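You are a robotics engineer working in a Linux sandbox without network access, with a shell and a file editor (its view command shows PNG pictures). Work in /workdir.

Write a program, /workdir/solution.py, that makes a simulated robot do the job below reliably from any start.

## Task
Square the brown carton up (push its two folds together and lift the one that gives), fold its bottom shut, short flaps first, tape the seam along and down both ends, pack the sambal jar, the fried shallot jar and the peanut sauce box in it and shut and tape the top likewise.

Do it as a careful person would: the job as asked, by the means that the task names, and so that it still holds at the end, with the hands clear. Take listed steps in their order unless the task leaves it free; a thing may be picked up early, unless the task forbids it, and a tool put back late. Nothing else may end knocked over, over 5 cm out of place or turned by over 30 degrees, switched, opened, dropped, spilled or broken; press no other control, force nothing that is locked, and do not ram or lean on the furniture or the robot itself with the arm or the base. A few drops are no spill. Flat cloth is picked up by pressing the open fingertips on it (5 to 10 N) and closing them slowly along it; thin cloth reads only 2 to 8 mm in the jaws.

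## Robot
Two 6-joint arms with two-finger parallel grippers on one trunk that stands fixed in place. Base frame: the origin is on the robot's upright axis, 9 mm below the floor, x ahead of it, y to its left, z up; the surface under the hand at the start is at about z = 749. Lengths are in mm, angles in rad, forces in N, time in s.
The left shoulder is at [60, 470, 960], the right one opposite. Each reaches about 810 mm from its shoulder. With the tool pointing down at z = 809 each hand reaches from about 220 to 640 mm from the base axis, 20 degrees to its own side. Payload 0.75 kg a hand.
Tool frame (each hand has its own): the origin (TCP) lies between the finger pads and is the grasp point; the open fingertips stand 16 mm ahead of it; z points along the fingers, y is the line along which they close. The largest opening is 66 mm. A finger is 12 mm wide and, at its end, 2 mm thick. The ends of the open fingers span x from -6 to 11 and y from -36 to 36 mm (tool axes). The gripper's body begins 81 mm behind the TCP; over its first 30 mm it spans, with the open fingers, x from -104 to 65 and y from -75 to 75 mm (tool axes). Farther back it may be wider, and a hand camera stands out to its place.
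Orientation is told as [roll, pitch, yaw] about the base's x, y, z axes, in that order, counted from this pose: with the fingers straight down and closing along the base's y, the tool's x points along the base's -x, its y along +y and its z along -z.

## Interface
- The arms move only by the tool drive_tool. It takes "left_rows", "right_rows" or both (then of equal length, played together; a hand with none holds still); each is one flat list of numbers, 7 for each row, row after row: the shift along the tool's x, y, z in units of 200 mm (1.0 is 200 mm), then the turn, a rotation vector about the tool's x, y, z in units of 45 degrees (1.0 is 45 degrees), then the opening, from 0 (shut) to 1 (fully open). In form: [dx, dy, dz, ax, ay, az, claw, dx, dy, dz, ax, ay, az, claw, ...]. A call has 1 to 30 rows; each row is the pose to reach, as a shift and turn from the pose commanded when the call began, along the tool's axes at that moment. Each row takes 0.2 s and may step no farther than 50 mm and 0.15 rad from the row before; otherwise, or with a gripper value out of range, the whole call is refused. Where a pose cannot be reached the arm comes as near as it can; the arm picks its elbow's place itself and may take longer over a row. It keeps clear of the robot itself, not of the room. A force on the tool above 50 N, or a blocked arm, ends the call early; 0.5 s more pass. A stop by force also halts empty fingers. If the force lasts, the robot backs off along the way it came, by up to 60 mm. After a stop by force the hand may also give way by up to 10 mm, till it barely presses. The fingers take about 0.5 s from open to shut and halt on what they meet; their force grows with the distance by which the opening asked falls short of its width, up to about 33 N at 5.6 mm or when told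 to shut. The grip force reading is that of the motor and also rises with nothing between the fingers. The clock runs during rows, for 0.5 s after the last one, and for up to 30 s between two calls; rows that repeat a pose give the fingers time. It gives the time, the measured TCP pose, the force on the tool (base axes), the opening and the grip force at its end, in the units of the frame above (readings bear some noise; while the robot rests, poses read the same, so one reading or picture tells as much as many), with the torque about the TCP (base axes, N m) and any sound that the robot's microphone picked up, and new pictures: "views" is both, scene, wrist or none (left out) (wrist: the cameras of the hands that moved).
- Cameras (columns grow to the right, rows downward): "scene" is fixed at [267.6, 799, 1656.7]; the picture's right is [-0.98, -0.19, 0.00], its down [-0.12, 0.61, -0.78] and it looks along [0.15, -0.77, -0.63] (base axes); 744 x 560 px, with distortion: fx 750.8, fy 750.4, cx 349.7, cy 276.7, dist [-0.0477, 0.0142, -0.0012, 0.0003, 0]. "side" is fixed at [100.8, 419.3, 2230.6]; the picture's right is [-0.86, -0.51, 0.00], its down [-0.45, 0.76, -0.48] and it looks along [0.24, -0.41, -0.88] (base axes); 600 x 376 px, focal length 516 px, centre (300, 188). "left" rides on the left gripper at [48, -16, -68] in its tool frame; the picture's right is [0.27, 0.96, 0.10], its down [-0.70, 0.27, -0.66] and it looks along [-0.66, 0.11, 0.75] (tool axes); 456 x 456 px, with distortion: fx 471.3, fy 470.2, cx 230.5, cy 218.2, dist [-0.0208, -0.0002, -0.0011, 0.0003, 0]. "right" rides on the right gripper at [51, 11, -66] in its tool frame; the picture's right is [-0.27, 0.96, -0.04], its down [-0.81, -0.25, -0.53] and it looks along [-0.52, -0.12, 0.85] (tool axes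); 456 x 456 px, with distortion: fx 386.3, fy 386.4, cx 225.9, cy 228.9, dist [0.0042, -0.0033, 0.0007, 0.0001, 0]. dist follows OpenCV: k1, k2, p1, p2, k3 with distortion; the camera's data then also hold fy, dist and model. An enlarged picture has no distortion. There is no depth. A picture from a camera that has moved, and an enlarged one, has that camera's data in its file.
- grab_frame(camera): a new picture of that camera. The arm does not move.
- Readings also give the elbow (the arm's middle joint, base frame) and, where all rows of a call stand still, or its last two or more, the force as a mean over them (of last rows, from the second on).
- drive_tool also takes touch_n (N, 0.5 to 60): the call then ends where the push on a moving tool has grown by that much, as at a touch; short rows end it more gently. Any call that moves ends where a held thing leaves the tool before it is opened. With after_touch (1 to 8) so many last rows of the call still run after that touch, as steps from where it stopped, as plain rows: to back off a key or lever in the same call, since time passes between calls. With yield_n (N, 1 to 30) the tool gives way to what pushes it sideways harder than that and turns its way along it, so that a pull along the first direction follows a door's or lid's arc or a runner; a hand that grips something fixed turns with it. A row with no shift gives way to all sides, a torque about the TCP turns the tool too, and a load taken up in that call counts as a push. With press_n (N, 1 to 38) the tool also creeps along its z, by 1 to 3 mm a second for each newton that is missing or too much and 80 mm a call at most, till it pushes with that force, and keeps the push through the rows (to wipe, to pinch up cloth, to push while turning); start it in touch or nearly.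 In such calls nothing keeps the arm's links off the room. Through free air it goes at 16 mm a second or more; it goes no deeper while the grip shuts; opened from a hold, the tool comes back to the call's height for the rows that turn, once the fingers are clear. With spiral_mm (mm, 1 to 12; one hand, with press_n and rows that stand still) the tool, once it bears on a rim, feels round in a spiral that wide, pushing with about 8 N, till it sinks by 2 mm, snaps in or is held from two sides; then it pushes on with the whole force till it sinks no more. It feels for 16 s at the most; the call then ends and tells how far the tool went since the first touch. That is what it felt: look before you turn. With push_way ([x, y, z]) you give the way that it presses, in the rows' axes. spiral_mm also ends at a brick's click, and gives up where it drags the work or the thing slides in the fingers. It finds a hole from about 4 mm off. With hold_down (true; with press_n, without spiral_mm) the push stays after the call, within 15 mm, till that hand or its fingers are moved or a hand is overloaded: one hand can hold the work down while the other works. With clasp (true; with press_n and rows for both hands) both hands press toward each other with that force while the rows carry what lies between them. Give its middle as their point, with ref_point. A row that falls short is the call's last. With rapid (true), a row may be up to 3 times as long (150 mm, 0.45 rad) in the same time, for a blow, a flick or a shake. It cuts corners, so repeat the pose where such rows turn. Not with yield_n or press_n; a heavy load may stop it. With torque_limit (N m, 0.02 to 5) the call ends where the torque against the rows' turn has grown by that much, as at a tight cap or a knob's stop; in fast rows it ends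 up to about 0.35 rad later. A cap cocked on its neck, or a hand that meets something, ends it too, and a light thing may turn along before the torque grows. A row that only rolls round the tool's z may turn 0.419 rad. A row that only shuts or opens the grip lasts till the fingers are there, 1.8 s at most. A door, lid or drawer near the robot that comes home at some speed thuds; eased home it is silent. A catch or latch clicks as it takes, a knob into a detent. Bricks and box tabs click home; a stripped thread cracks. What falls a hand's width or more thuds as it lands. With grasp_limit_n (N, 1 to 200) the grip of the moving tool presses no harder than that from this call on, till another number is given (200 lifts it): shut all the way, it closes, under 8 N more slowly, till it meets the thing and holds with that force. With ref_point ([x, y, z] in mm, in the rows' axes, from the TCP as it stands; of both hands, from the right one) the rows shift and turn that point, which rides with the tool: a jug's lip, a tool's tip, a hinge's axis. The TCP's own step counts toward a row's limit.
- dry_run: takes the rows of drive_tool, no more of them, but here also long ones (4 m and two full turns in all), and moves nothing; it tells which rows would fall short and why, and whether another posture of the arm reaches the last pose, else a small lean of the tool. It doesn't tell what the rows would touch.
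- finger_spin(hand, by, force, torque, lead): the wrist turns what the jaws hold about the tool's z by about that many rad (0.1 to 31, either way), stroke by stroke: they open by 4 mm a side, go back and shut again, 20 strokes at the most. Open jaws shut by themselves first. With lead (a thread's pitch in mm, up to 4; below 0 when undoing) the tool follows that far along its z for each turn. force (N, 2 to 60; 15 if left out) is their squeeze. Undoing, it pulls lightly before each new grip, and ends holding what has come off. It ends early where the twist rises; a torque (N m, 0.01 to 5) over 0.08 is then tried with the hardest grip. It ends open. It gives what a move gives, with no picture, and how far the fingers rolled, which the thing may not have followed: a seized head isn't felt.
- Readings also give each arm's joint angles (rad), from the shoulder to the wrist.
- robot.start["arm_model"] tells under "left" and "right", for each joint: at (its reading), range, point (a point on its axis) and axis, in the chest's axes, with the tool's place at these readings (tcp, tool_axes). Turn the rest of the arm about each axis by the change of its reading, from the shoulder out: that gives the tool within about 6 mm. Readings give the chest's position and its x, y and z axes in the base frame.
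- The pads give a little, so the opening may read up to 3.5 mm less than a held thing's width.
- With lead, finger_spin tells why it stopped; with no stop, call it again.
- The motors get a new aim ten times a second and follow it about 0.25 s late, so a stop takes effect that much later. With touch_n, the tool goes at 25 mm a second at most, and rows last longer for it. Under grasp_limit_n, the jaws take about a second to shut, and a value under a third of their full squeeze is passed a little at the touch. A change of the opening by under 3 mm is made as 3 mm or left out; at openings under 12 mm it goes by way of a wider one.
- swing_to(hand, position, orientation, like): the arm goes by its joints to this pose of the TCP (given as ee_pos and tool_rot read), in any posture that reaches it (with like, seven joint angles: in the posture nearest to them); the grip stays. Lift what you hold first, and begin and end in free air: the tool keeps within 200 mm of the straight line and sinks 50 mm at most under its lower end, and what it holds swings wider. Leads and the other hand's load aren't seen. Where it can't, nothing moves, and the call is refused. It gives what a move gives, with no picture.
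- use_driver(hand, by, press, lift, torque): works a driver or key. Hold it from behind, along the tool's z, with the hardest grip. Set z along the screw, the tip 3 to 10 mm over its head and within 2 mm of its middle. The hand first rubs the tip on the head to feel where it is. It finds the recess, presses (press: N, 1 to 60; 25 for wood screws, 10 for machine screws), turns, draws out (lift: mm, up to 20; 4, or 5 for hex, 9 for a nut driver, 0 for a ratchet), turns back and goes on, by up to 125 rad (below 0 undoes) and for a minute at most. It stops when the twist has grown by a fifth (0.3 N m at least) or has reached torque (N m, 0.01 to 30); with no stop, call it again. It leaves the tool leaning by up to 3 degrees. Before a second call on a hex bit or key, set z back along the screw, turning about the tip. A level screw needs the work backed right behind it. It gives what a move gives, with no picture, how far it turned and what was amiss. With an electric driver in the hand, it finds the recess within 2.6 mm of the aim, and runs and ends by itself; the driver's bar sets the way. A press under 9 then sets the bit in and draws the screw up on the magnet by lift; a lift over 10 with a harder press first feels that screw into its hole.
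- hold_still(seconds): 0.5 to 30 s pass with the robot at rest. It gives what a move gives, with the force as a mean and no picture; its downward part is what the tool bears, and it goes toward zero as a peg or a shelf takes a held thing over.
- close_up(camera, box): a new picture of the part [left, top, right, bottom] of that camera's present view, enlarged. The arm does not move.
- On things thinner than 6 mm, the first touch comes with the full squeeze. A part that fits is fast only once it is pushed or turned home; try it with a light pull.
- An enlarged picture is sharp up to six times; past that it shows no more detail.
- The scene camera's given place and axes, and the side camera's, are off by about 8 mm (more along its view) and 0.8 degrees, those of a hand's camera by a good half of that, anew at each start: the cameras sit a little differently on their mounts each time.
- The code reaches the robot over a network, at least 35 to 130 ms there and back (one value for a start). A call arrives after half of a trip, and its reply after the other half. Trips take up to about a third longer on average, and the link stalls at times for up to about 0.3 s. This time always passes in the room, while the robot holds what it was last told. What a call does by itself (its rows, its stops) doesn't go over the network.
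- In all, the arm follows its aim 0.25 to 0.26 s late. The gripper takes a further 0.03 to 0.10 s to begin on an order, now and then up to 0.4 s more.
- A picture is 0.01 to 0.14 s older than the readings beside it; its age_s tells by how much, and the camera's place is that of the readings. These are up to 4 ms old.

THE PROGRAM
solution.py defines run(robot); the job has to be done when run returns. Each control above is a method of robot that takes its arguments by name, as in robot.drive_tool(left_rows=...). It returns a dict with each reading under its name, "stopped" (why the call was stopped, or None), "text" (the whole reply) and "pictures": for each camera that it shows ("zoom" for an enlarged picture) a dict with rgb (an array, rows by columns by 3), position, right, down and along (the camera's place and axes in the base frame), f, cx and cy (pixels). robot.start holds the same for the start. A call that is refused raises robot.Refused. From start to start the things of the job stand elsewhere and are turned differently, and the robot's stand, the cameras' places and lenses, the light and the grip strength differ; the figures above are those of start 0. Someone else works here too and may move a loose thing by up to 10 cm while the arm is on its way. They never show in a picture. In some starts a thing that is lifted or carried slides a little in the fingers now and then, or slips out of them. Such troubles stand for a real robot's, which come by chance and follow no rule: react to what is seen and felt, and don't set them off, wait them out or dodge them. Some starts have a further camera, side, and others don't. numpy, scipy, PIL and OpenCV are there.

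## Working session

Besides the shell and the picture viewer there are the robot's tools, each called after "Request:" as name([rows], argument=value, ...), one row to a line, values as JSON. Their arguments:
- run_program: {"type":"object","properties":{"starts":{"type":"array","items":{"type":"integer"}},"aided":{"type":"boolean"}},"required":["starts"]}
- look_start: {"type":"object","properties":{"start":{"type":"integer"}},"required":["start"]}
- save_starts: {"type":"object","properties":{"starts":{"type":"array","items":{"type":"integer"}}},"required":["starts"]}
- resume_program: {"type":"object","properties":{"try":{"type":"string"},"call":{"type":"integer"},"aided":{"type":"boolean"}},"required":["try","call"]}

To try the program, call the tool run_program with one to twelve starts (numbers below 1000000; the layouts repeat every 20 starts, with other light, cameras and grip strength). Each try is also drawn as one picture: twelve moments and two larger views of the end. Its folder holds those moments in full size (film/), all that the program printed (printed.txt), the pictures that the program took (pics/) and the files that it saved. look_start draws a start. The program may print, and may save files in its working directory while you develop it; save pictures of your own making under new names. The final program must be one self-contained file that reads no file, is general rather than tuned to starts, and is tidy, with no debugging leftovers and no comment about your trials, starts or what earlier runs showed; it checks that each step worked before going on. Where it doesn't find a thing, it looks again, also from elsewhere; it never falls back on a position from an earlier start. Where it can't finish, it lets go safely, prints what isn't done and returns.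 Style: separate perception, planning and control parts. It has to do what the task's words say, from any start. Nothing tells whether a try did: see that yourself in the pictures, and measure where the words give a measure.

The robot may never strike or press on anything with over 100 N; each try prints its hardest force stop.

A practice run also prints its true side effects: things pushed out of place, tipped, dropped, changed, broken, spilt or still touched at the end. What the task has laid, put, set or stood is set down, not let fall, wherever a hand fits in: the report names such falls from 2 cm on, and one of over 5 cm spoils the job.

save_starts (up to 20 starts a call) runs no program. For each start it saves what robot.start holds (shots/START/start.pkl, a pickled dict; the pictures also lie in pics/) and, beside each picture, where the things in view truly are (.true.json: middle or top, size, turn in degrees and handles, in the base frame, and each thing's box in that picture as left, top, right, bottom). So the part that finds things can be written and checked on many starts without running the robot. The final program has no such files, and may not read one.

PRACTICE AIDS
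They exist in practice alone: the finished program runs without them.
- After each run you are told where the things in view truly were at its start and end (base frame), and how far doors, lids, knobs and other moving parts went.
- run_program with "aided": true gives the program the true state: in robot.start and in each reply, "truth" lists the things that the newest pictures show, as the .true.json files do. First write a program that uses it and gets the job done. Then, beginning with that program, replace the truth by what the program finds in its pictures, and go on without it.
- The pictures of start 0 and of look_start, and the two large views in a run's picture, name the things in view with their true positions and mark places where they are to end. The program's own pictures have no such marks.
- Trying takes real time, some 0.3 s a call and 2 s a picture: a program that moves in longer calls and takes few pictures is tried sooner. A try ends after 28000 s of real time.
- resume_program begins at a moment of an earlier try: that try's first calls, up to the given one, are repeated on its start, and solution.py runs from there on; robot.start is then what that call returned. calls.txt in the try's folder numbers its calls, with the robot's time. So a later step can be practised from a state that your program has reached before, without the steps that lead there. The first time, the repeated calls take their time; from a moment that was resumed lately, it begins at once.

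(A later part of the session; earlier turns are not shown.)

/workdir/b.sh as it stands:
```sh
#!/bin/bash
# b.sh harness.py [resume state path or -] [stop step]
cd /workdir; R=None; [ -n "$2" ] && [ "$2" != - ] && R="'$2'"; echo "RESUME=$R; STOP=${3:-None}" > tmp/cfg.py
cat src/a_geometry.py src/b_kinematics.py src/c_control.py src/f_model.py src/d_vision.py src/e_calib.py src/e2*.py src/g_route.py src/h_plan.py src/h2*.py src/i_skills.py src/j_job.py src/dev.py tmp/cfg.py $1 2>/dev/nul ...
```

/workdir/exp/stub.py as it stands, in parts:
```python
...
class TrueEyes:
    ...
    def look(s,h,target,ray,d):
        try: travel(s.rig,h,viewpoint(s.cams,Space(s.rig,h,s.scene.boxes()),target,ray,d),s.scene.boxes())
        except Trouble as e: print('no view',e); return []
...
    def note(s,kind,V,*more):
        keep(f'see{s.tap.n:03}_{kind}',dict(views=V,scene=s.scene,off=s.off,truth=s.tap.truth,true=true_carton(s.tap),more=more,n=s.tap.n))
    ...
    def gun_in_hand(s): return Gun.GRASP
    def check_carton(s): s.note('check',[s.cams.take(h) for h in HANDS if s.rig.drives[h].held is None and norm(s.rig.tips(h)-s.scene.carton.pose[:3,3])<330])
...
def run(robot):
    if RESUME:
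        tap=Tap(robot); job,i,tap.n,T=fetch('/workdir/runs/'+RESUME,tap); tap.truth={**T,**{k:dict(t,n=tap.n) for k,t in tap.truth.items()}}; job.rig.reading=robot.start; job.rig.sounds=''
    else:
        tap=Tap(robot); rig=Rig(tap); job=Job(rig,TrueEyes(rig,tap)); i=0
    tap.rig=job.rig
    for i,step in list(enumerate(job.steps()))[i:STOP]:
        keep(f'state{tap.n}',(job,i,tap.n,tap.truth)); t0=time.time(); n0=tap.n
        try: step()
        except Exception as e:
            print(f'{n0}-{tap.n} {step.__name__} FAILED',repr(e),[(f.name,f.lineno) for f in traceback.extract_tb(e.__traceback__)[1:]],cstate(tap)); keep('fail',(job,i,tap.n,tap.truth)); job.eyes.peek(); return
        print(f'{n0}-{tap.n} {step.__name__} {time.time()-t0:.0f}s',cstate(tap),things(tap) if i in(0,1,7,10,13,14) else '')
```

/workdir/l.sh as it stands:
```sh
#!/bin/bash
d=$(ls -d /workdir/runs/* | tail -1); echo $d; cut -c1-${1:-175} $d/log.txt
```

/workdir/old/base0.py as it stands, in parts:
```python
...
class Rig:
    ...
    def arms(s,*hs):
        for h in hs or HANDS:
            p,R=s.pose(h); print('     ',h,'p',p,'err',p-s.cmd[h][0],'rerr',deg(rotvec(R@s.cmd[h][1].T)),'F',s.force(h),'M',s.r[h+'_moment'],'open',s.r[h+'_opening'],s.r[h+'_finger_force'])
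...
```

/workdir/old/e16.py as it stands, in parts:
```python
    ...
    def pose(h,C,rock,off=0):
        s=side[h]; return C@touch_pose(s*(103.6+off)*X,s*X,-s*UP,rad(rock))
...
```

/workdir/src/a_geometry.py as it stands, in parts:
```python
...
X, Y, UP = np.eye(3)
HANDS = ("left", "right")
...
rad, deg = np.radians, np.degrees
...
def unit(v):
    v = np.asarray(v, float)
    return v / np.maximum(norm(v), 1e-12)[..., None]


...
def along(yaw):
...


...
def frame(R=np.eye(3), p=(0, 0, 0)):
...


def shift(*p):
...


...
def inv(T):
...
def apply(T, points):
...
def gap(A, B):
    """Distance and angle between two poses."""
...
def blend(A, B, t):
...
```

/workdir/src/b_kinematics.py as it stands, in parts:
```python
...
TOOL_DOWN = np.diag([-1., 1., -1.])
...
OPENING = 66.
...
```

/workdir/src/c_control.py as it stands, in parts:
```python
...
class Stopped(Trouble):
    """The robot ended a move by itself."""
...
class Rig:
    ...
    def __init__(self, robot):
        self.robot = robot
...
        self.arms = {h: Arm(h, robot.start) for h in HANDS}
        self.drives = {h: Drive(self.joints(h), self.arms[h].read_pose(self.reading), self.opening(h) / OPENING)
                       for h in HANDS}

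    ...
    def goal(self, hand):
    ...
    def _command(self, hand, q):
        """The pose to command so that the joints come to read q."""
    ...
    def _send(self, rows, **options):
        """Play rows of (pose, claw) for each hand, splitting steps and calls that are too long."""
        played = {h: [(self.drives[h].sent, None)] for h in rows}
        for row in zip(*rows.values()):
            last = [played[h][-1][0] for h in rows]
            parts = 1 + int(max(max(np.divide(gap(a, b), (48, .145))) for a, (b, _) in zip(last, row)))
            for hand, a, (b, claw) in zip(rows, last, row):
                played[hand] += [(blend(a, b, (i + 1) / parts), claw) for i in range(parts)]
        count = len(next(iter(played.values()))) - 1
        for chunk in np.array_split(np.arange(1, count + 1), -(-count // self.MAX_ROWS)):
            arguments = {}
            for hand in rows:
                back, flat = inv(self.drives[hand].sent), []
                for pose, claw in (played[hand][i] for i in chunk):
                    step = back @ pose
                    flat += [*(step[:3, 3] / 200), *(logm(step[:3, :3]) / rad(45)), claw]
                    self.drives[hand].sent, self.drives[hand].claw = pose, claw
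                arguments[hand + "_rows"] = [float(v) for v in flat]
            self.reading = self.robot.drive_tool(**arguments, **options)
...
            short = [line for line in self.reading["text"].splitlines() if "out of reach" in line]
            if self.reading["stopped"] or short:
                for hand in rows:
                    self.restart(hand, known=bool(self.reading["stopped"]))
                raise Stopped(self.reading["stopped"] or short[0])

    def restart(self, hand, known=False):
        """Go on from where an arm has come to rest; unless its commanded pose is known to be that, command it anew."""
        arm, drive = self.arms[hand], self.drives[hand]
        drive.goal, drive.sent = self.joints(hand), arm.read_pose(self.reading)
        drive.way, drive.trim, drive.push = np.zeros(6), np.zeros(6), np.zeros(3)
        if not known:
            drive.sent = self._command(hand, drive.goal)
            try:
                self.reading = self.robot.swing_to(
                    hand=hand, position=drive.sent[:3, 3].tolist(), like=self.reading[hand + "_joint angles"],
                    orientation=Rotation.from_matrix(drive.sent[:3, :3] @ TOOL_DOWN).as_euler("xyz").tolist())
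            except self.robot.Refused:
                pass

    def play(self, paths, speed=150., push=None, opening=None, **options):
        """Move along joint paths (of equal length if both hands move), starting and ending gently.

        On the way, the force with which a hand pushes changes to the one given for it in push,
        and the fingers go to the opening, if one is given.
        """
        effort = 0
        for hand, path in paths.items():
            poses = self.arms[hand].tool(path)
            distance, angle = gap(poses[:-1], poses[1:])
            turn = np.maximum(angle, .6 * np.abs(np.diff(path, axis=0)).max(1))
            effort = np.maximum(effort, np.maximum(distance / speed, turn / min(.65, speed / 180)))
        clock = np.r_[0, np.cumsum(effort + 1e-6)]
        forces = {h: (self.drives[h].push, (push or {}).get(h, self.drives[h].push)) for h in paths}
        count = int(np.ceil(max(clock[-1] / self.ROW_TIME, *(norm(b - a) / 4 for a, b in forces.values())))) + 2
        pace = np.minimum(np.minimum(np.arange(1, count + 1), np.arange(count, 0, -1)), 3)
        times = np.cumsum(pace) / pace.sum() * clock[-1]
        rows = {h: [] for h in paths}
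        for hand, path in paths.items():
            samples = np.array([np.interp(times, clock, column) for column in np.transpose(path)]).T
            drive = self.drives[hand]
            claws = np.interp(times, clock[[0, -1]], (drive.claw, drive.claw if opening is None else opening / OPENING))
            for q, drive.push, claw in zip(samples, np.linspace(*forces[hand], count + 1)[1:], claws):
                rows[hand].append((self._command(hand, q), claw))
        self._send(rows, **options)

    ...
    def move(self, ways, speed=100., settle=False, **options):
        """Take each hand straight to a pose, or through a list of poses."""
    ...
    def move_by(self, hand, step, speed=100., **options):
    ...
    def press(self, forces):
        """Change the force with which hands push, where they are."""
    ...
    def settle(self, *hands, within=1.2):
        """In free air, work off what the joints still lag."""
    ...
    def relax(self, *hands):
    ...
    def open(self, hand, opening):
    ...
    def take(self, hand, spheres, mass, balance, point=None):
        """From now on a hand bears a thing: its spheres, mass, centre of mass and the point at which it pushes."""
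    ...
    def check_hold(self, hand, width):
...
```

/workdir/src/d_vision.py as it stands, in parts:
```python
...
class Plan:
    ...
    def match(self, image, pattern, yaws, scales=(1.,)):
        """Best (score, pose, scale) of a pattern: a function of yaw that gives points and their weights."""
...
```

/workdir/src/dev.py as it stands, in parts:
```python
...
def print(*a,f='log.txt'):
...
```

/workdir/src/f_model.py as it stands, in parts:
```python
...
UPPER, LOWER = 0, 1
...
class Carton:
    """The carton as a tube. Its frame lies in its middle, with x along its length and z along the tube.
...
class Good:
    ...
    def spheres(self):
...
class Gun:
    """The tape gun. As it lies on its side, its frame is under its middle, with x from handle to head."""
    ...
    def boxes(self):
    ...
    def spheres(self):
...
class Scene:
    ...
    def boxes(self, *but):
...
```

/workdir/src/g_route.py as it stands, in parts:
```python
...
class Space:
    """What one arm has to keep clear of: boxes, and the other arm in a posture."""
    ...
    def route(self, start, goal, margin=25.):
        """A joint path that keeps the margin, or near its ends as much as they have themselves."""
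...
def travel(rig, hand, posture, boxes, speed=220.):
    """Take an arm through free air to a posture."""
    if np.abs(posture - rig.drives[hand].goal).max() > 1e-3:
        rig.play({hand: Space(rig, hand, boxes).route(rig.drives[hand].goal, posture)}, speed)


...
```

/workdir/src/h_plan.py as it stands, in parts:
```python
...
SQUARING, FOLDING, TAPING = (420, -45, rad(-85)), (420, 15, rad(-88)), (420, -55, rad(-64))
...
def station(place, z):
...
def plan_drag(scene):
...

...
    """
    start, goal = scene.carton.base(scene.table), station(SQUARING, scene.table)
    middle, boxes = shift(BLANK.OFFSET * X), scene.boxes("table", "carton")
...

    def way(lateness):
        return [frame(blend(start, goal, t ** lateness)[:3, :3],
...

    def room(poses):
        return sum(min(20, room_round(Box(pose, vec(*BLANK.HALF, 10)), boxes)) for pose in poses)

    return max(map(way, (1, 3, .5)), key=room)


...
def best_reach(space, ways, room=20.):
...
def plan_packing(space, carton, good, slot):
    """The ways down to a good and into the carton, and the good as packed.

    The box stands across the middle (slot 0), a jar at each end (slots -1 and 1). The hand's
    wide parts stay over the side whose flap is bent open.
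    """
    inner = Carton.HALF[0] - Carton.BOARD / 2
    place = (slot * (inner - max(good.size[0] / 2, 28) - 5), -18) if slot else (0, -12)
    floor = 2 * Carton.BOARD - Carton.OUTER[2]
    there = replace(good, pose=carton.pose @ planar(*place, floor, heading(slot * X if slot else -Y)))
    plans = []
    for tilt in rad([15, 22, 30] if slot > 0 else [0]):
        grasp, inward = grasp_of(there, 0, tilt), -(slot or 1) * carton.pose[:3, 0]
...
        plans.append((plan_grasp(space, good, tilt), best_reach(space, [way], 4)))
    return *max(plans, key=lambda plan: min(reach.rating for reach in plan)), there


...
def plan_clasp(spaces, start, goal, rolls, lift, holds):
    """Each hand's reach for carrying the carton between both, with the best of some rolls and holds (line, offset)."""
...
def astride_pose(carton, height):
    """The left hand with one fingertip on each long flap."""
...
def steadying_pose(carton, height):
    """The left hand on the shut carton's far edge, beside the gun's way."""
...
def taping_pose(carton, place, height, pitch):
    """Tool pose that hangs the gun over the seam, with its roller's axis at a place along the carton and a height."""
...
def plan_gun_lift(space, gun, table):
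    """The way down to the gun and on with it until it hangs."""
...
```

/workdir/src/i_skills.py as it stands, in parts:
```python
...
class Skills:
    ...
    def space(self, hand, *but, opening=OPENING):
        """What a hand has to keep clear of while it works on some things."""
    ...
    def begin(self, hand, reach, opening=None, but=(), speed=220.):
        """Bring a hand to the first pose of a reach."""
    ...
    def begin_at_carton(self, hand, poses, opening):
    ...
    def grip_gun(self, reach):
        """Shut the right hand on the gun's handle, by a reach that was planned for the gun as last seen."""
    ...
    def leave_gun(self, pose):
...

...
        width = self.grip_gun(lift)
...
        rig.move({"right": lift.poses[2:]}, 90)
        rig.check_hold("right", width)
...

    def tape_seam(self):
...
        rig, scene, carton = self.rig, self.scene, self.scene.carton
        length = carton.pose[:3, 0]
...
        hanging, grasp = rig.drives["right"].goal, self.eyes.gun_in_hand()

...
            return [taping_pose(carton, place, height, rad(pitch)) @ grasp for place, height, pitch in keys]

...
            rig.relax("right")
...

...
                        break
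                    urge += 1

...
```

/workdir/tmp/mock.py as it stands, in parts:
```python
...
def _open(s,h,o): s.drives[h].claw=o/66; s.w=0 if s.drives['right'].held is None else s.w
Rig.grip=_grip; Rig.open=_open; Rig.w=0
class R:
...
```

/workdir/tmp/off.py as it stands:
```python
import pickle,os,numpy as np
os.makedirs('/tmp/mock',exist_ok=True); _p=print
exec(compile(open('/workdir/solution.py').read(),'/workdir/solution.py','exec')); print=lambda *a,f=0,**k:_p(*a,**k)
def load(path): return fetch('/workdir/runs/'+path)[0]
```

```bash
cd /workdir && python3 - <<'E'
import re
p='src/c_control.py'; s=open(p).read()
s=s.replace("""        self.reading = robot.start
        self.arms""","""        self.reading, self.sounds = robot.start, ""
        self.arms""")
s=s.replace("""            self.reading = self.robot.drive_tool(**arguments, **options)
""","""            self.reading = self.robot.drive_tool(**arguments, **options)
            self.sounds += str(self.reading.get("heard") or "")
""")
open(p,'w').write(s)
p='src/h_plan.py'; s=open(p).read()
s=s.replace("""-slot * carton.pose[:3, 0]
        way = [shift(z * UP + d * inward) @ grasp for z, d in ((190, 22), (90, 22), (55, 0), (0, 0))]""",
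"""-(slot or 1) * carton.pose[:3, 0]
        way = [shift(z * UP + d * inward) @ grasp for z, d in ((188, 22 if slot else 55), (90, 22), (55, 0), (0, 0))]""")
s=s.replace('''    """Poses of the flat carton's base on its way to where it is squared up, turning it where there is room."""''',
'''    """Poses of the flat carton's middle on its way to where it is squared up, turning it where there is room.

    It turns with the fingertips only while it slides, so a short way is drawn out into loops.
    """''')
s=s.replace("""    def way(lateness):
        return [frame(blend(start, goal, t ** lateness)[:3, :3], blend(start @ middle, goal @ middle, t)[:3, 3])
                for t in np.linspace(0, 1, 9)]
""","""    distance, angle = gap(start @ middle, goal @ middle)
    loops = max(0, int(np.ceil((400 * angle - distance) / 110)))

    def way(lateness):
        return [frame(blend(start, goal, t ** lateness)[:3, :3],
                      blend(start @ middle, goal @ middle, t)[:3, 3] + 18 * (along(np.pi * (2 * loops * t + .5)) - Y))
                for t in np.linspace(0, 1, 9 + 8 * loops)]
""").replace("""scene.boxes("table", "carton")

    distance""","""scene.boxes("table", "carton")
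    distance""")
open(p,'w').write(s)
p='src/i_skills.py'; s=open(p).read()
i=s.index("    def tape_seam(self):")
s=s[:i]+'''    def take_gun(self):
        """Pick the gun up till it hangs from the right hand; gives the tool poses that it went through."""
        rig, scene = self.rig, self.scene
        lift = plan_gun_lift(self.space("right", "gun", opening=44), scene.gun, scene.table)
        width = self.grip_gun(lift)
        gun, scene.gun = scene.gun, None
        rig.take("right", gun.spheres(), Gun.MASS, apply(gun.pose, Gun.BALANCE), apply(gun.pose, Gun.ROLLER))
        rig.move({"right": lift.poses[2:]}, 90)
        rig.check_hold("right", width)
        return lift.poses[1:]

    def tape_seam(self):
        """Tape up the right end, along the seam and down the left end, cut the tape and lay the gun down again."""
        rig, scene, carton = self.rig, self.scene, self.scene.carton
        length = carton.pose[:3, 0]
        wall, top = Carton.OUTER[[0, 2]] + Gun.ROLLER_RADIUS
        lift = self.take_gun()
        hanging, grasp = rig.drives["right"].goal, self.eyes.gun_in_hand()

        def poses(*keys):
            return [taping_pose(carton, place, height, rad(pitch)) @ grasp for place, height, pitch in keys]

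        def hop(*keys):
            """The roller would catch in the notch at a corner, so it goes round through the air."""
            rig.relax("right")
            rig.move({"right": poses(*keys)}, 70, settle=True)

        def lay(keys, toward, force):
            """Roll on from key to key. Where no tape is heard to come off the roll, press harder a little farther on."""
            before, onward, urge = rig.sounds.count("rip"), unit((keys[1] - keys[0]) * [1, 1, 0]), 0
            rig.move({"right": poses(keys[0])}, 30)
            for laid, key in enumerate(keys):
                while rig.sounds.count("rip") - before <= laid:
                    rig.move({"right": poses(key + 3 * urge * onward)}, 30, push={"right": (force + .7 * urge) * toward})
                    if urge == 4 or rig.sounds.count("rip") - before > laid:
                        break
                    urge += 1

        rising = np.linspace((wall, 2, -4), (wall, 39, -4), 3)
        seam = np.linspace((90, top, -4), (-92, top, -10), 10)
        falling = np.linspace((-wall, 44, -60), (-wall, 10, -60), 3)
        self.begin_at_carton("left", [astride_pose(carton, 55), astride_pose(carton, 0)], OPENING)
        rig.settle("left")
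        self.eyes.check_carton()
        rig.move({"left": astride_pose(carton, 0)}, 40, push={"left": -14 * UP})
        carton.flaps[UPPER] = np.pi / 2
        way = poses(rising[0] + 28 * X, seam[0], seam[-1], *falling)
        self.begin("right", best_reach(self.space("right", "carton", *scene.packed, opening=22), [way]), speed=150)
        rig.settle("right")
        lay(rising, -length, 4)
        hop((wall + 3, top, -4), (wall - 5, top + 12, -4), seam[0] + 11 * Y)
        lay(seam[:5], -UP, 7)
        rig.move({"left": shift(70 * UP - 40 * length) @ rig.goal("left")}, 50, push={"left": 0 * UP})
        self.begin_at_carton("left", [steadying_pose(carton, 33), steadying_pose(carton, 0)], 0)
        rig.settle("left")
        rig.move({"left": steadying_pose(carton, 0)}, 40)
        rig.press({"left": -12 * UP})
        lay(seam[5:], -UP, 7)
        hop(seam[-1] + 13 * Y, (-105, top + 15, -55), (-wall - 10, top + 6, -60), falling[0] - 10 * X)
        lay(falling, length, 4)
        cuts = rig.sounds.count("snap")
        for pitch in (-48, -41, -34, -27, -20):
            rig.move({"right": poses((*falling[-1, :2], pitch))}, 30, push={"right": 4 * length})
            if rig.sounds.count("snap") > cuts:
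                break
        rig.move({"right": poses((-wall - 12, 10, -35))}, 30, push={"right": 0 * UP})
        rig.move({"right": poses((-wall - 30, 130, -25))})
        rig.relax("left")
        rig.move({"left": steadying_pose(carton, 70)})
        travel(rig, "right", hanging, scene.boxes(), 150)
        rig.move({"right": [pose @ inv(Gun.GRASP) @ grasp for pose in lift[::-1]]}, 80)
        self.leave_gun(lift[0] @ inv(Gun.GRASP))
'''
open(p,'w').write(s)
p='exp/stub.py'; s=open(p).read()
s=s.replace("s.rig.open(h,66) if 0 else 0; V+=","V+=").replace("        return [s.cams.take(h)]\n","        s.rig.open(h,66); return [s.cams.take(h)]\n")
s=s.replace("job.rig.reading=robot.start","job.rig.reading=robot.start; job.rig.sounds=''")
open(p,'w').write(s)
E
./b.sh exp/stub.py 051_start11/state262.pkl && python3 tmp/mock.py 051_start11/state262.pkl
```

```text
051_start11/state262.pkl FAIL tape AttributeError("'Rig' object has no attribute 'sounds'") [('tape', 1836), ('tape_seam', 1720), ('take_gun', 1708), ('grip_gun', 1683), ('begin', 1470), ('travel', 1137), ('play', 467), ('_send', 422)] 0
```

```bash
cd /workdir && sed -i "s/^Rig.grip=_grip;/Rig.sounds=''; Rig.grip=_grip;/" tmp/mock.py && python3 tmp/mock.py 051_start11/state262.pkl
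```

```text
051_start11/state262.pkl mock ok 5
```

Request:
resume_program(try="051_start11", call=262, aided=true)

```text
start 11: the program ran to its end; ended at 1006 s after 243 calls; force stops 0; side effects: none; picture: runs/052_start11/film.png
truly, at the start (base frame, mm): brown carton middle [401.0, -71.0, 749.0], turned -68.0 degrees; sambal jar middle [391.0, 219.0, 785.0], turned -80.0 degrees; brown carton inside top [362.0, -87.0, 821.0], turned -68.0 degrees; fried shallot jar middle [372.0, 146.0, 785.0], turned -81.0 degrees; peanut sauce box middle [507.0, 186.0, 768.0], turned 49.0 degrees; brown carton left bottom flap middle [316.0, -73.0, 756.0], turned to 0.0 degrees (shut 90.0, open 0.0); brown carton front bottom flap middle [324.0, -102.0, 749.0], turned to 0.0 degrees (shut 90.0, open 0.0); brown carton left top flap middle [464.0, -13.0, 756.0], turned to 0.0 degrees (shut 90.0, open 0.0); brown carton left wall middle [390.0, -43.0, 756.0], turned to 2.0 degrees (shut 90.0, open 0.0); brown carton back bottom flap middle [376.0, -232.0, 758.0], turned to 0.0 degrees (shut 90.0, open 0.0); brown carton front top flap middle [479.0, -40.0, 749.0], turned to 0.0 degrees (shut 90.0, open 0.0); brown carton back wall middle [453.0, -201.0, 758.0], turned to 178.0 degrees (shut 90.0, open 0.0); brown carton back top flap middle [531.0, -170.0, 758.0], turned to 0.0 degrees (shut 90.0, open 0.0)
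truly, at the end (base frame, mm): brown carton middle [491.0, 17.0, 797.0], turned -89.0 degrees; sambal jar middle [400.0, 83.0, 792.0], turned 79.0 degrees; fried shallot jar middle [404.0, -51.0, 792.0], turned 176.0 degrees; peanut sauce box middle [404.0, 17.0, 772.0], turned -178.0 degrees; checked tea towel middle [696.0, 407.0, 770.0], its own corners [[673.0, 481.0, 748.0], [787.0, 468.0, 748.0], [695.0, 347.0, 748.0], [559.0, 389.0, 748.0]], 21% lying open; brown carton left top flap middle [417.0, 81.0, 844.0], turned to 86.8 degrees (shut 90.0, open 0.0); brown carton left wall middle [417.0, 117.0, 797.0], turned to 89.8 degrees (shut 90.0, open 0.0); brown carton front top flap middle [464.0, 16.0, 869.0], turned to 50.0 degrees (shut 90.0, open 0.0); brown carton right top flap middle [421.0, -51.0, 844.0], turned to 86.6 degrees (shut 90.0, open 0.0); brown carton left bottom flap middle [418.0, 81.0, 753.0], turned to 89.7 degrees (shut 90.0, open 0.0); brown carton back top flap middle [374.0, 14.0, 870.0], turned to 48.0 degrees (shut 90.0, open 0.0); brown carton right wall middle [421.0, -87.0, 797.0], turned to 89.8 degrees (shut 90.0, open 0.0); brown carton front bottom flap middle [455.0, 16.0, 749.0], turned to 90.0 degrees (shut 90.0, open 0.0); brown carton back wall middle [347.0, 13.0, 797.0], turned to 90.2 degrees (shut 90.0, open 0.0); brown carton right bottom flap middle [421.0, -51.0, 753.0], turned to 89.7 degrees (shut 90.0, open 0.0)
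truly, parts that move: brown carton left bottom flap turns from 90 (shut) to 0 (open) degrees: 0 at the start, 0 to 99.2 on the way, 89.7 at the end; brown carton front bottom flap turns from 90 (shut) to 0 (open) degrees: 0 at the start, 0 to 90.3 on the way, 90 at the end; brown carton left top flap turns from 90 (shut) to 0 (open) degrees: 0 at the start, 0 to 99.2 on the way, 86.8 at the end; brown carton left wall turns from 90 (shut) to 0 (open) degrees: 2 at the start, 2 to 135 on the way, 89.8 at the end; brown carton back bottom flap turns from 90 (shut) to 0 (open) degrees: 0 at the start, 0 to 90.3 on the way, 90 at the end; brown carton front top flap turns from 90 (shut) to 0 (open) degrees: 0 at the start, -1.2 to 90.3 on the way, 50 at the end; brown carton back wall turns from 90 (shut) to 0 (open) degrees: 178 at the start, 45 to 178 on the way, 90.2 at the end; brown carton back top flap turns from 90 (shut) to 0 (open) degrees: 0 at the start, -103.7 to 90.3 on the way, 48 at the end
```

```bash
cd /workdir && cat > t.sh <<'E'
#!/bin/bash
# t.sh from to [width] [run]: trace lines of the last run
R=${4:-$(ls /workdir/runs | tail -1)}
awk -v a=$1 -v b=$2 'match($0,/^\[[0-9]+\]/){n=substr($0,2,RLENGTH-2)+0; if(n>=a&&n<=b)print}' /workdir/runs/$R/trace.txt | cut -c1-${3:-170}
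E
chmod +x t.sh; ./l.sh 250; ./t.sh 276 325 | grep -v "|l" | cut -d' ' -f1,3,4,8-
```

```text
/workdir/runs/052_start11
  !! 312 ['heard: snap']
262-329 tape 187s C(418,-52,867) y-63 t0 s0 f(90,90,90,90) samb(439,441,785)t0 shal(341,442,785)t0 sauc(502,331,768)t0 tape(524,-504,777)t0
329-352 turn_upright 62s C(421,16,797) y-88 t0 s0 f(0,1,0,0) 
352-381 open_up 62s C(420,16,797) y-88 t0 s0 f(0,0,0,-61) 
381-449 pack 135s C(420,16,797) y-88 t0 s0 f(0,0,0,-61) samb(401,83,792)t0 shal(405,-51,792)t0 sauc(405,18,772)t0 tape(524,-504,777)t0
449-500 fold 167s C(419,15,797) y-89 t0 s0 f(87,50,87,48) 
  !! 502 ["left hand out of reach, approached as far as the arm can: row 10 (row 10: the arm can't take that pose from this posture; short by 16.0 mm and 0.087 rad)"]
500-503 to_taping FAILED Stopped("left hand out of reach, approached as far as the arm can: row 10 (row 10: the arm can't take that pose from this posture; short by 16.0 mm and 0.087 rad)") [('to_taping', 1832), ('clasp_carton', 1576), ('begin', 1470
[276] C(420,-55,867) y-63 |r e(-1,0,-1) p(0,0,0) o22 rigid(143,-2,1) true(142,1,4) tw(0,1) 
[277] C(420,-55,867) y-63 |r e(1,-1,0) p(0,0,0) o22 rigid(146,1,2) true(144,2,5) tw(0,0) 
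[278] C(420,-55,867) y-63 |r e(0,-1,-3) p(0,0,0) o22 rigid(119,-2,-1) true(117,-2,2) tw(0,0) 
[279] C(420,-55,867) y-63 |r e(-2,2,-2) p(-2,4,0) o22 rigid(114,-1,0) true(115,-1,2) tw(1,0) rip
[280] C(420,-55,867) y-63 |r e(-3,3,-4) p(-2,4,0) o22 rigid(110,-2,17) true(116,0,19) tw(2,1) rip
[281] C(420,-55,867) y-63 |r e(-3,3,-5) p(-2,4,0) o22 rigid(109,-3,35) true(115,-2,36) tw(2,0) rip
[282] C(420,-55,867) y-63 |r e(-2,1,-3) p(0,0,0) o22 rigid(115,-3,36) true(115,-1,38) tw(0,1) 
[283] C(420,-55,867) y-63 |r e(0,0,-5) p(0,0,0) o22 rigid(92,-2,68) true(92,1,69) tw(0,1) 
[284] C(420,-55,867) y-63 |r e(0,0,0) p(0,0,0) o22 rigid(91,0,73) true(89,2,75) tw(0,1) 
[285] C(420,-55,867) y-63 |r e(-1,2,2) p(0,0,0) o22 rigid(87,1,64) true(88,3,65) tw(1,1) 
[286] C(420,-55,867) y-63 |r e(-1,3,-2) p(0,0,-7) o22 rigid(90,-1,60) true(88,-1,62) tw(0,0) rip
[287] C(420,-55,867) y-63 |r e(1,-1,-2) p(0,0,-7) o22 rigid(74,-1,60) true(73,1,62) tw(0,0) rip
[288] C(420,-55,867) y-63 |r e(2,-1,-2) p(0,0,-7) o22 rigid(54,0,60) true(51,0,62) tw(0,0) rip
[289] C(420,-55,867) y-63 |r e(1,-1,-2) p(0,0,-7) o22 rigid(32,0,60) true(30,2,62) tw(0,1) rip
[290] C(420,-55,867) y-63 |r e(2,-2,-2) p(0,0,-7) o22 rigid(14,-1,60) true(11,2,62) tw(0,1) rip
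[296] C(418,-51,867) y-63 |r e(2,-1,-2) p(0,0,-7) o22 rigid(-3,0,60) true(-5,3,62) tw(0,1) rip
[297] C(418,-51,867) y-63 |r e(2,0,-2) p(0,0,-7) o22 rigid(-23,1,60) true(-28,3,62) tw(-1,1) rip
[298] C(418,-51,867) y-63 |r e(2,-1,-2) p(0,0,-7) o22 rigid(-42,1,60) true(-44,2,62) tw(0,0) rip
[299] C(418,-51,867) y-63 |r e(2,-1,-2) p(0,0,-7) o22 rigid(-63,2,60) true(-67,5,62) tw(0,1) rip
[300] C(418,-51,867) y-63 |r e(3,-2,-2) p(0,0,-7) o22 rigid(-83,2,61) true(-87,4,62) tw(-1,1) rip
[301] C(418,-51,867) y-63 |r e(-1,0,-2) p(0,0,0) o22 rigid(-87,-1,60) true(-91,0,62) tw(-1,0) 
[302] C(418,-51,867) y-63 |r e(-2,-1,-6) p(0,0,0) o22 rigid(-120,-3,39) true(-123,-1,39) tw(0,1) 
[303] C(418,-51,867) y-63 |r e(2,-1,1) p(0,0,0) o22 rigid(-119,2,44) true(-123,2,43) tw(-1,0) 
[304] C(418,-51,867) y-63 |r e(-3,0,-3) p(0,0,0) o22 rigid(-121,-1,43) true(-125,0,41) tw(-1,0) 
[305] C(418,-51,867) y-63 |r e(3,0,-1) p(0,0,0) o22 rigid(-119,3,44) true(-123,5,43) tw(0,0) 
[306] C(418,-51,867) y-63 |r e(-2,1,0) p(0,0,0) o22 rigid(-122,-1,45) true(-126,1,44) tw(0,0) 
[307] C(418,-51,867) y-63 |r e(0,1,0) p(0,0,0) o22 rigid(-112,1,44) true(-117,3,41) tw(-1,1) 
[308] C(418,-51,867) y-63 |r e(5,-2,3) p(2,-4,0) o22 rigid(-106,3,47) true(-117,7,39) tw(-4,1) rip
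[309] C(418,-51,867) y-63 |r e(6,-2,0) p(2,-4,0) o22 rigid(-104,3,29) true(-116,5,19) tw(-4,1) rip
[310] C(418,-51,867) y-63 |r e(6,-2,1) p(2,-4,0) o22 rigid(-104,3,13) true(-116,5,1) tw(-5,1) rip
[311] C(418,-52,867) y-63 |r e(10,-5,0) p(2,-4,0) o23 rigid(-99,5,13) true(-117,10,1) tw(-6,1) 
[312] C(418,-52,867) y-63 |r e(8,-4,-1) p(2,-4,0) o23 rigid(-99,5,12) true(-119,9,2) tw(-6,1) snap
[313] C(418,-52,867) y-63 |r e(5,-2,-3) p(0,0,0) o23 rigid(-118,4,7) true(-138,7,0) tw(-6,1) 
[314] C(418,-52,867) y-63 |r e(1,2,-6) p(0,0,0) o23 rigid(-141,2,125) true(-163,3,121) tw(-6,0) 
[317] C(418,-52,867) y-63 |r e(-2,0,-2) p(0,0,0) o22 rigid(404,-48,-10) true(408,-44,-6) tw(-2,1) 
[318] C(418,-52,867) y-63 |r e(-38,24,61) p(0,0,0) o22 rigid(484,-11,-6) true(487,-12,-2) tw(-1,0) 
[319] C(418,-52,867) y-63 |r e(0,-1,0) p(0,0,0) o22 rigid(563,-11,-91) true(565,-12,-90) tw(-1,0) 
[320] C(418,-52,867) y-63 |r e(0,-1,-1) p(0,0,0) o22 
[321] C(418,-52,867) y-63 |r e(-1,-1,0) p(0,0,0) o44 
[322] C(418,-52,867) y-63 |r e(-1,2,-1) p(0,0,0) o44 
```

```bash
cd /workdir && ./t.sh 381 503 200 | cut -d' ' -f1,3- | awk 'NR%1==0' | sed 's/C(420,16,797) y-88 t0 s0 f(0,0,0,-61)//' | sed -n '1,200p' | awk '{k=$0; sub(/^\[[0-9]+\]/,"",k); print}' | tail -75; cat > tmp/t1.py <<'E'
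exec(open('/workdir/tmp/off.py').read())
job=load('052_start11/state500.pkl'); sc=job.scene; sk=job.skills; carton=sc.carton; rig=job.rig
spaces = {h: sk.space(h, "carton", *sc.packed, opening=60) for h in HANDS}
plan = plan_clasp(spaces, carton.pose, station(TAPING, carton.pose[2, 3]), [0], 0, [(Y, 20 * UP)])
path=Space(rig,'left',sc.boxes()).route(rig.drives['left'].goal,plan['left'].posture)
print(deg(path[::4])); print(deg(rig.arms['left'].error[:6]),deg(rig.arms['left'].low),deg(rig.arms['left'].high))
E
python3 tmp/t1.py
```

```text
[416]  |l e(1,1,0) p(0,0,0) o44 
[417]  |l e(1,2,0) p(0,0,-4) o44 
[418]  |l e(1,1,0) p(0,0,0) o44 
[419]  |l e(1,1,0) p(0,0,0) o58 
[420]  |l e(0,1,1) p(0,0,0) o58 
[421] y-88 t0 s0 f(0,0,0,-61) |l e(1,-1,1) p(0,0,0) o58 
[422] y-88 t0 s0 f(0,0,0,-61) |l e(0,-1,1) p(0,0,0) o66 
[426]  |l e(1,1,1) p(0,0,0) o66 
[427]  |l e(-1,2,1) p(0,0,0) o66 
[428]  |l e(0,-3,0) p(0,0,0) o66 
[429]  |l e(-1,0,-1) p(0,0,0) o66 
[430]  |l e(0,0,0) p(0,0,0) o66 
[432]  |l e(1,0,0) p(0,0,0) o66 
[433]  |l e(-1,1,-2) p(0,0,0) o44 
[434]  |l e(1,0,0) p(0,0,0) o44 
[435]  |l e(-1,0,-1) p(0,0,0) o44 
[436]  |l e(0,0,-1) p(0,0,0) o44 
[437]  |l e(0,0,3) p(0,0,0) o44 
[438]  |l e(1,0,0) p(0,0,0) o44 
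[439]  |l e(-1,0,-2) p(0,0,0) o44 
[440]  |l e(0,0,0) p(0,0,0) o44 
[441]  |l e(-1,2,-1) p(0,0,-4) o44 
[442]  |l e(0,1,-1) p(0,0,0) o44 
[443]  |l e(-1,2,-1) p(0,0,0) o58 
[444]  |l e(-1,0,1) p(0,0,0) o58 
[445] y-88 t0 s0 f(0,0,0,-61) |l e(2,0,0) p(0,0,0) o58 
[446] y-88 t0 s0 f(0,0,0,-61) |l e(2,0,0) p(0,0,0) o66 
[450]  |l e(0,-1,0) p(0,0,0) o66 
[451]  |r e(0,1,-1) p(0,0,0) o66 
[452]  |l e(-1,-1,0) p(0,0,0) o66 
[453]  |l e(0,1,0) p(0,0,0) o66 
[456] C(420,16,797) y-88 t0 s0 f(2,0,1,-61) |l e(2,3,-1) p(0,0,0) o66 |r e(1,-2,-2) p(0,0,0) o66 
[457] C(420,16,797) y-88 t0 s0 f(23,0,20,-61) |l e(-3,-1,1) p(0,-3,-1) o66 |r e(-3,3,1) p(0,3,-1) o66 
[458] C(420,16,797) y-88 t0 s0 f(50,0,47,-61) |l e(-1,-2,2) p(0,-3,-4) o66 |r e(-3,5,2) p(0,3,-4) o66 
[459] C(420,16,797) y-88 t0 s0 f(99,0,99,-61) |l e(1,1,-2) p(0,1,-9) o65 |r e(0,1,-2) p(0,-1,-9) o66 
[460] C(420,16,797) y-88 t0 s0 f(94,7,95,-61) |l e(-2,1,1) p(0,0,-10) o65 |r e(-2,0,1) p(0,0,-10) o65 
[461] C(420,16,797) y-88 t0 s0 f(95,35,93,-61) |l e(1,0,0) p(0,0,-11) o54 |r e(1,1,0) p(0,0,-11) o56 
[462] C(419,16,797) y-88 t0 s0 f(95,54,96,-61) |l e(0,-2,-1) p(0,0,-11) o41 |r e(1,2,0) p(0,0,-11) o40 
[463] C(419,16,797) y-88 t0 s0 f(96,54,97,-61) |r e(0,2,0) p(0,0,-14) o42 
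[464] C(419,16,797) y-88 t0 s0 f(96,54,94,-61) |l e(0,-1,0) p(0,0,-5) o59 
[465] C(419,16,797) y-88 t0 s0 f(96,54,87,-61) |l e(0,0,0) p(0,0,0) o60 
[466] C(419,16,797) y-88 t0 s0 f(96,54,87,-61) |l e(1,0,0) p(0,0,0) o60 
[467] C(419,16,797) y-88 t0 s0 f(96,54,87,-61) |l e(1,0,0) p(0,0,0) o0 
[468] C(419,16,797) y-88 t0 s0 f(96,54,87,-61) |l e(0,0,1) p(0,0,0) o0 
[469] C(419,16,797) y-88 t0 s0 f(96,54,87,-39) |l e(-3,0,-1) p(0,0,0) o0 
[470] C(419,16,797) y-88 t0 s0 f(96,54,87,-25) |l e(4,1,2) p(2,0,2) o0 
[471] C(419,16,797) y-88 t0 s0 f(96,54,87,-15) |l e(6,4,1) p(3,0,1) o0 
[472] C(419,16,797) y-88 t0 s0 f(96,54,87,-4) |l e(6,5,0) p(3,0,1) o0 
[473] C(419,16,797) y-88 t0 s0 f(96,54,87,11) |l e(5,5,-1) p(3,0,0) o0 
[474] C(419,16,797) y-88 t0 s0 f(96,54,87,25) |l e(3,3,-2) p(3,0,-1) o0 
[475] C(419,16,797) y-88 t0 s0 f(96,54,87,40) |l e(1,3,-2) p(2,0,-2) o0 
[476] C(419,15,797) y-88 t0 s0 f(96,54,87,58) |l e(0,3,-3) p(2,0,-2) o0 
[477] C(419,15,797) y-88 t0 s0 f(96,54,89,76) |l e(-2,2,-2) p(1,0,-3) o0 
[478] C(419,15,797) y-88 t0 s0 f(96,54,90,90) |l e(-2,0,2) p(0,0,-3) o0 
[479] C(419,15,797) y-88 t0 s0 f(96,54,90,90) |l e(-1,-1,1) p(0,0,-11) o0 
[480] C(419,15,797) y-88 t0 s0 f(94,40,90,90) |r e(1,-1,0) p(0,0,-5) o59 
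[481] C(419,15,797) y-88 t0 s0 f(90,32,90,90) |r e(1,0,1) p(0,0,0) o60 
[482] C(419,15,797) y-88 t0 s0 f(90,30,90,90) |r e(-1,0,0) p(0,0,0) o60 
[483] C(419,15,797) y-88 t0 s0 f(90,30,90,90) |r e(-1,0,1) p(0,0,0) o0 
[484] C(419,15,797) y-89 t0 s0 f(90,30,90,90) |r e(0,0,-1) p(0,0,0) o0 
[485] C(419,15,797) y-89 t0 s0 f(90,30,90,90) |r e(-1,1,1) p(0,0,0) o0 
[486] C(419,15,797) y-89 t0 s0 f(90,43,90,90) |r e(0,0,1) p(-2,0,-2) o0 
[487] C(419,15,797) y-89 t0 s0 f(90,52,90,90) |r e(4,-1,6) p(-1,0,-3) o0 
[488] C(419,15,797) y-89 t0 s0 f(90,62,90,90) |r e(5,-1,10) p(-1,0,-3) o0 
[489] C(419,15,797) y-89 t0 s0 f(90,87,90,90) |r e(2,-1,4) p(0,0,-3) o0 
[490] C(419,15,797) y-89 t0 s0 f(90,90,90,90) |r e(2,-1,1) p(0,0,-11) o0 
[491] C(419,15,797) y-89 t0 s0 f(90,90,90,90) 
[492] C(419,15,797) y-89 t0 s0 f(87,50,87,48) |l e(0,0,1) p(0,0,0) o0 |r e(-1,-1,-1) p(0,0,0) o0 
[493] C(419,15,797) y-89 t0 s0 f(87,50,87,48) |l e(1,1,0) p(0,0,0) o0 |r e(0,-1,0) p(0,0,0) o0 
[494] y-89 t0 s0 f(87,50,87,48) |l e(0,1,0) p(0,0,0) o0 
[495] y-89 t0 s0 f(87,50,87,48) |l e(0,1,1) p(0,0,0) o66 
[497] y-89 t0 s0 f(87,50,87,48) |r e(1,0,0) p(0,0,0) o0 
[498] y-89 t0 s0 f(87,50,87,48) |r e(1,0,0) p(0,0,0) o66 
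[501] C(419,15,797) y-89 t0 s0 f(87,50,87,48) |l e(0,1,3) p(0,0,0) o60 
[502] C(419,15,797) y-89 t0 s0 f(87,50,87,48) |l e(189,102,99) p(0,0,0) o60 
[[-35.1  -1.   88.4  -6.5  86.6  40.6]
 [-33.8   0.4  89.7  -2.7  80.2  38.5]
 [-31.4   3.1  92.3   4.7  67.9  34.6]
 [-28.9   5.7  94.8  12.   55.6  30.6]
 [-26.4   8.4  97.3  19.4  43.3  26.6]
 [-24.6  10.5  99.2  24.9  34.1  23.6]
 [-23.7  14.4 100.9  31.4  20.9  17.9]
 [-22.9  18.3 102.7  37.8   7.7  12.1]
 [-22.   22.2 104.5  44.3  -5.5   6.4]
 [-21.2  26.1 106.2  50.7 -18.6   0.7]
 [-20.3  30.  108.   57.2 -31.8  -5.1]
 [-19.5  33.9 109.8  63.7 -45.  -10.8]
 [-18.6  37.9 111.5  70.1 -58.2 -16.5]
 [-18.1  40.8 112.8  74.7 -67.7 -20.8]
 [-18.7  43.2 113.3  77.2 -74.3 -23.9]]
[ 0.5 -0.1 -0.2 -1.6  0.6  0.9] [-175. -104.    2. -175. -105. -175.] [175.  70. 178. 175. 126. 175.]
```

```bash
cd /workdir && python3 - <<'E'
p='src/c_control.py'; s=open(p).read()
i=s.index("        if not known:\n"); j=s.index("    def play(")
s=s[:i]+'''        if not known:
            self.swing(hand, drive.goal)

    def swing(self, hand, q):
        """Take an arm by its joints to a posture close by; tells whether the robot did."""
        drive = self.drives[hand]
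        before, pose = drive.goal, self._command(hand, q)
        try:
            self.reading = self.robot.swing_to(
                hand=hand, position=pose[:3, 3].tolist(), like=np.insert(q * self.arms[hand].sign, 2, 0).tolist(),
                orientation=Rotation.from_matrix(pose[:3, :3] @ TOOL_DOWN).as_euler("xyz").tolist())
        except self.robot.Refused:
            drive.goal = before
            return False
        drive.sent = pose
        if self.reading["stopped"]:
            self.restart(hand, known=True)
            raise Stopped(self.reading["stopped"])
        return True

    def traverse(self, hand, path, speed):
        """Follow a joint path through free air. Rows cannot take the wrist through straight, so there it swings."""
        bent = np.flatnonzero(np.abs(path[:, 4]) > .16)
        bent = np.unique(np.r_[0, bent, len(path) - 1])
        first = 0
        for a, b in itertools.pairwise(bent):
            if b > a + 1 or path[a, 4] * path[b, 4] < 0:
                if a > first:
                    self.play({hand: path[first:a + 1]}, speed)
                first = b if self.swing(hand, path[b]) else a
        if first < len(path) - 1:
            self.play({hand: path[first:]}, speed)

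'''+s[j:]
open(p,'w').write(s)
p='src/g_route.py'; s=open(p).read()
s=s.replace("rig.play({hand: Space(rig, hand, boxes).route(rig.drives[hand].goal, posture)}, speed)","rig.traverse(hand, Space(rig, hand, boxes).route(rig.drives[hand].goal, posture), speed)")
open(p,'w').write(s)
p='src/i_skills.py'; s=open(p).read()
s=s.replace("""        rig.move({"left": shift(70 * UP - 40 * length) @ rig.goal("left")}, 50, push={"left": 0 * UP})
""","""        rig.move({"left": astride_pose(carton, 12)}, 30, push={"left": 0 * UP})
        rig.move_by("left", 60 * UP - 40 * length)
""")
open(p,'w').write(s)
E
./b.sh exp/stub.py 052_start11/state500.pkl
```

```text
(no output)
```

Request:
resume_program(try="052_start11", call=500, aided=true)

```text
start 11: the program ran to its end; ended at 1186 s after 97 calls; force stops 0; side effects: none; picture: runs/053_start11/film.png
truly, at the start (base frame, mm): brown carton middle [401.0, -71.0, 749.0], turned -68.0 degrees; sambal jar middle [391.0, 219.0, 785.0], turned -80.0 degrees; brown carton inside top [362.0, -87.0, 821.0], turned -68.0 degrees; fried shallot jar middle [372.0, 146.0, 785.0], turned -81.0 degrees; peanut sauce box middle [507.0, 186.0, 768.0], turned 49.0 degrees; brown carton left bottom flap middle [316.0, -73.0, 756.0], turned to 0.0 degrees (shut 90.0, open 0.0); brown carton front bottom flap middle [324.0, -102.0, 749.0], turned to 0.0 degrees (shut 90.0, open 0.0); brown carton left top flap middle [464.0, -13.0, 756.0], turned to 0.0 degrees (shut 90.0, open 0.0); brown carton left wall middle [390.0, -43.0, 756.0], turned to 2.0 degrees (shut 90.0, open 0.0); brown carton back bottom flap middle [376.0, -232.0, 758.0], turned to 0.0 degrees (shut 90.0, open 0.0); brown carton front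 top flap middle [479.0, -40.0, 749.0], turned to 0.0 degrees (shut 90.0, open 0.0); brown carton back wall middle [453.0, -201.0, 758.0], turned to 178.0 degrees (shut 90.0, open 0.0); brown carton back top flap middle [531.0, -170.0, 758.0], turned to 0.0 degrees (shut 90.0, open 0.0)
truly, at the end (base frame, mm): brown carton middle [484.0, -22.0, 797.0], turned -64.0 degrees; fried shallot jar middle [433.0, -120.0, 792.0], turned -159.0 degrees; peanut sauce box middle [405.0, -58.0, 772.0], turned -153.0 degrees; red tape gun middle [521.0, -505.0, 777.0], turned -2.0 degrees
truly, parts that move: brown carton left bottom flap turns from 90 (shut) to 0 (open) degrees: 0 at the start, 0 to 90 on the way, 89.7 at the end; brown carton front bottom flap turns from 90 (shut) to 0 (open) degrees: 0 at the start, 0 to 90.3 on the way, 90 at the end; brown carton left top flap turns from 90 (shut) to 0 (open) degrees: 0 at the start, 0 to 99.2 on the way, 89.9 at the end; brown carton left wall turns from 90 (shut) to 0 (open) degrees: 2 at the start, 2 to 89.9 on the way, 89.8 at the end; brown carton back bottom flap turns from 90 (shut) to 0 (open) degrees: 0 at the start, 0 to 90.3 on the way, 90 at the end; brown carton front top flap turns from 90 (shut) to 0 (open) degrees: 0 at the start, -1.2 to 90.3 on the way, 90.3 at the end; brown carton back wall turns from 90 (shut) to 0 (open) degrees: 178 at the start, 90.1 to 178 on the way, 90.2 at the end; brown carton back top flap turns from 90 (shut) to 0 (open) degrees: 0 at the start, -103.7 to 90.3 on the way, 90.3 at the end
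```

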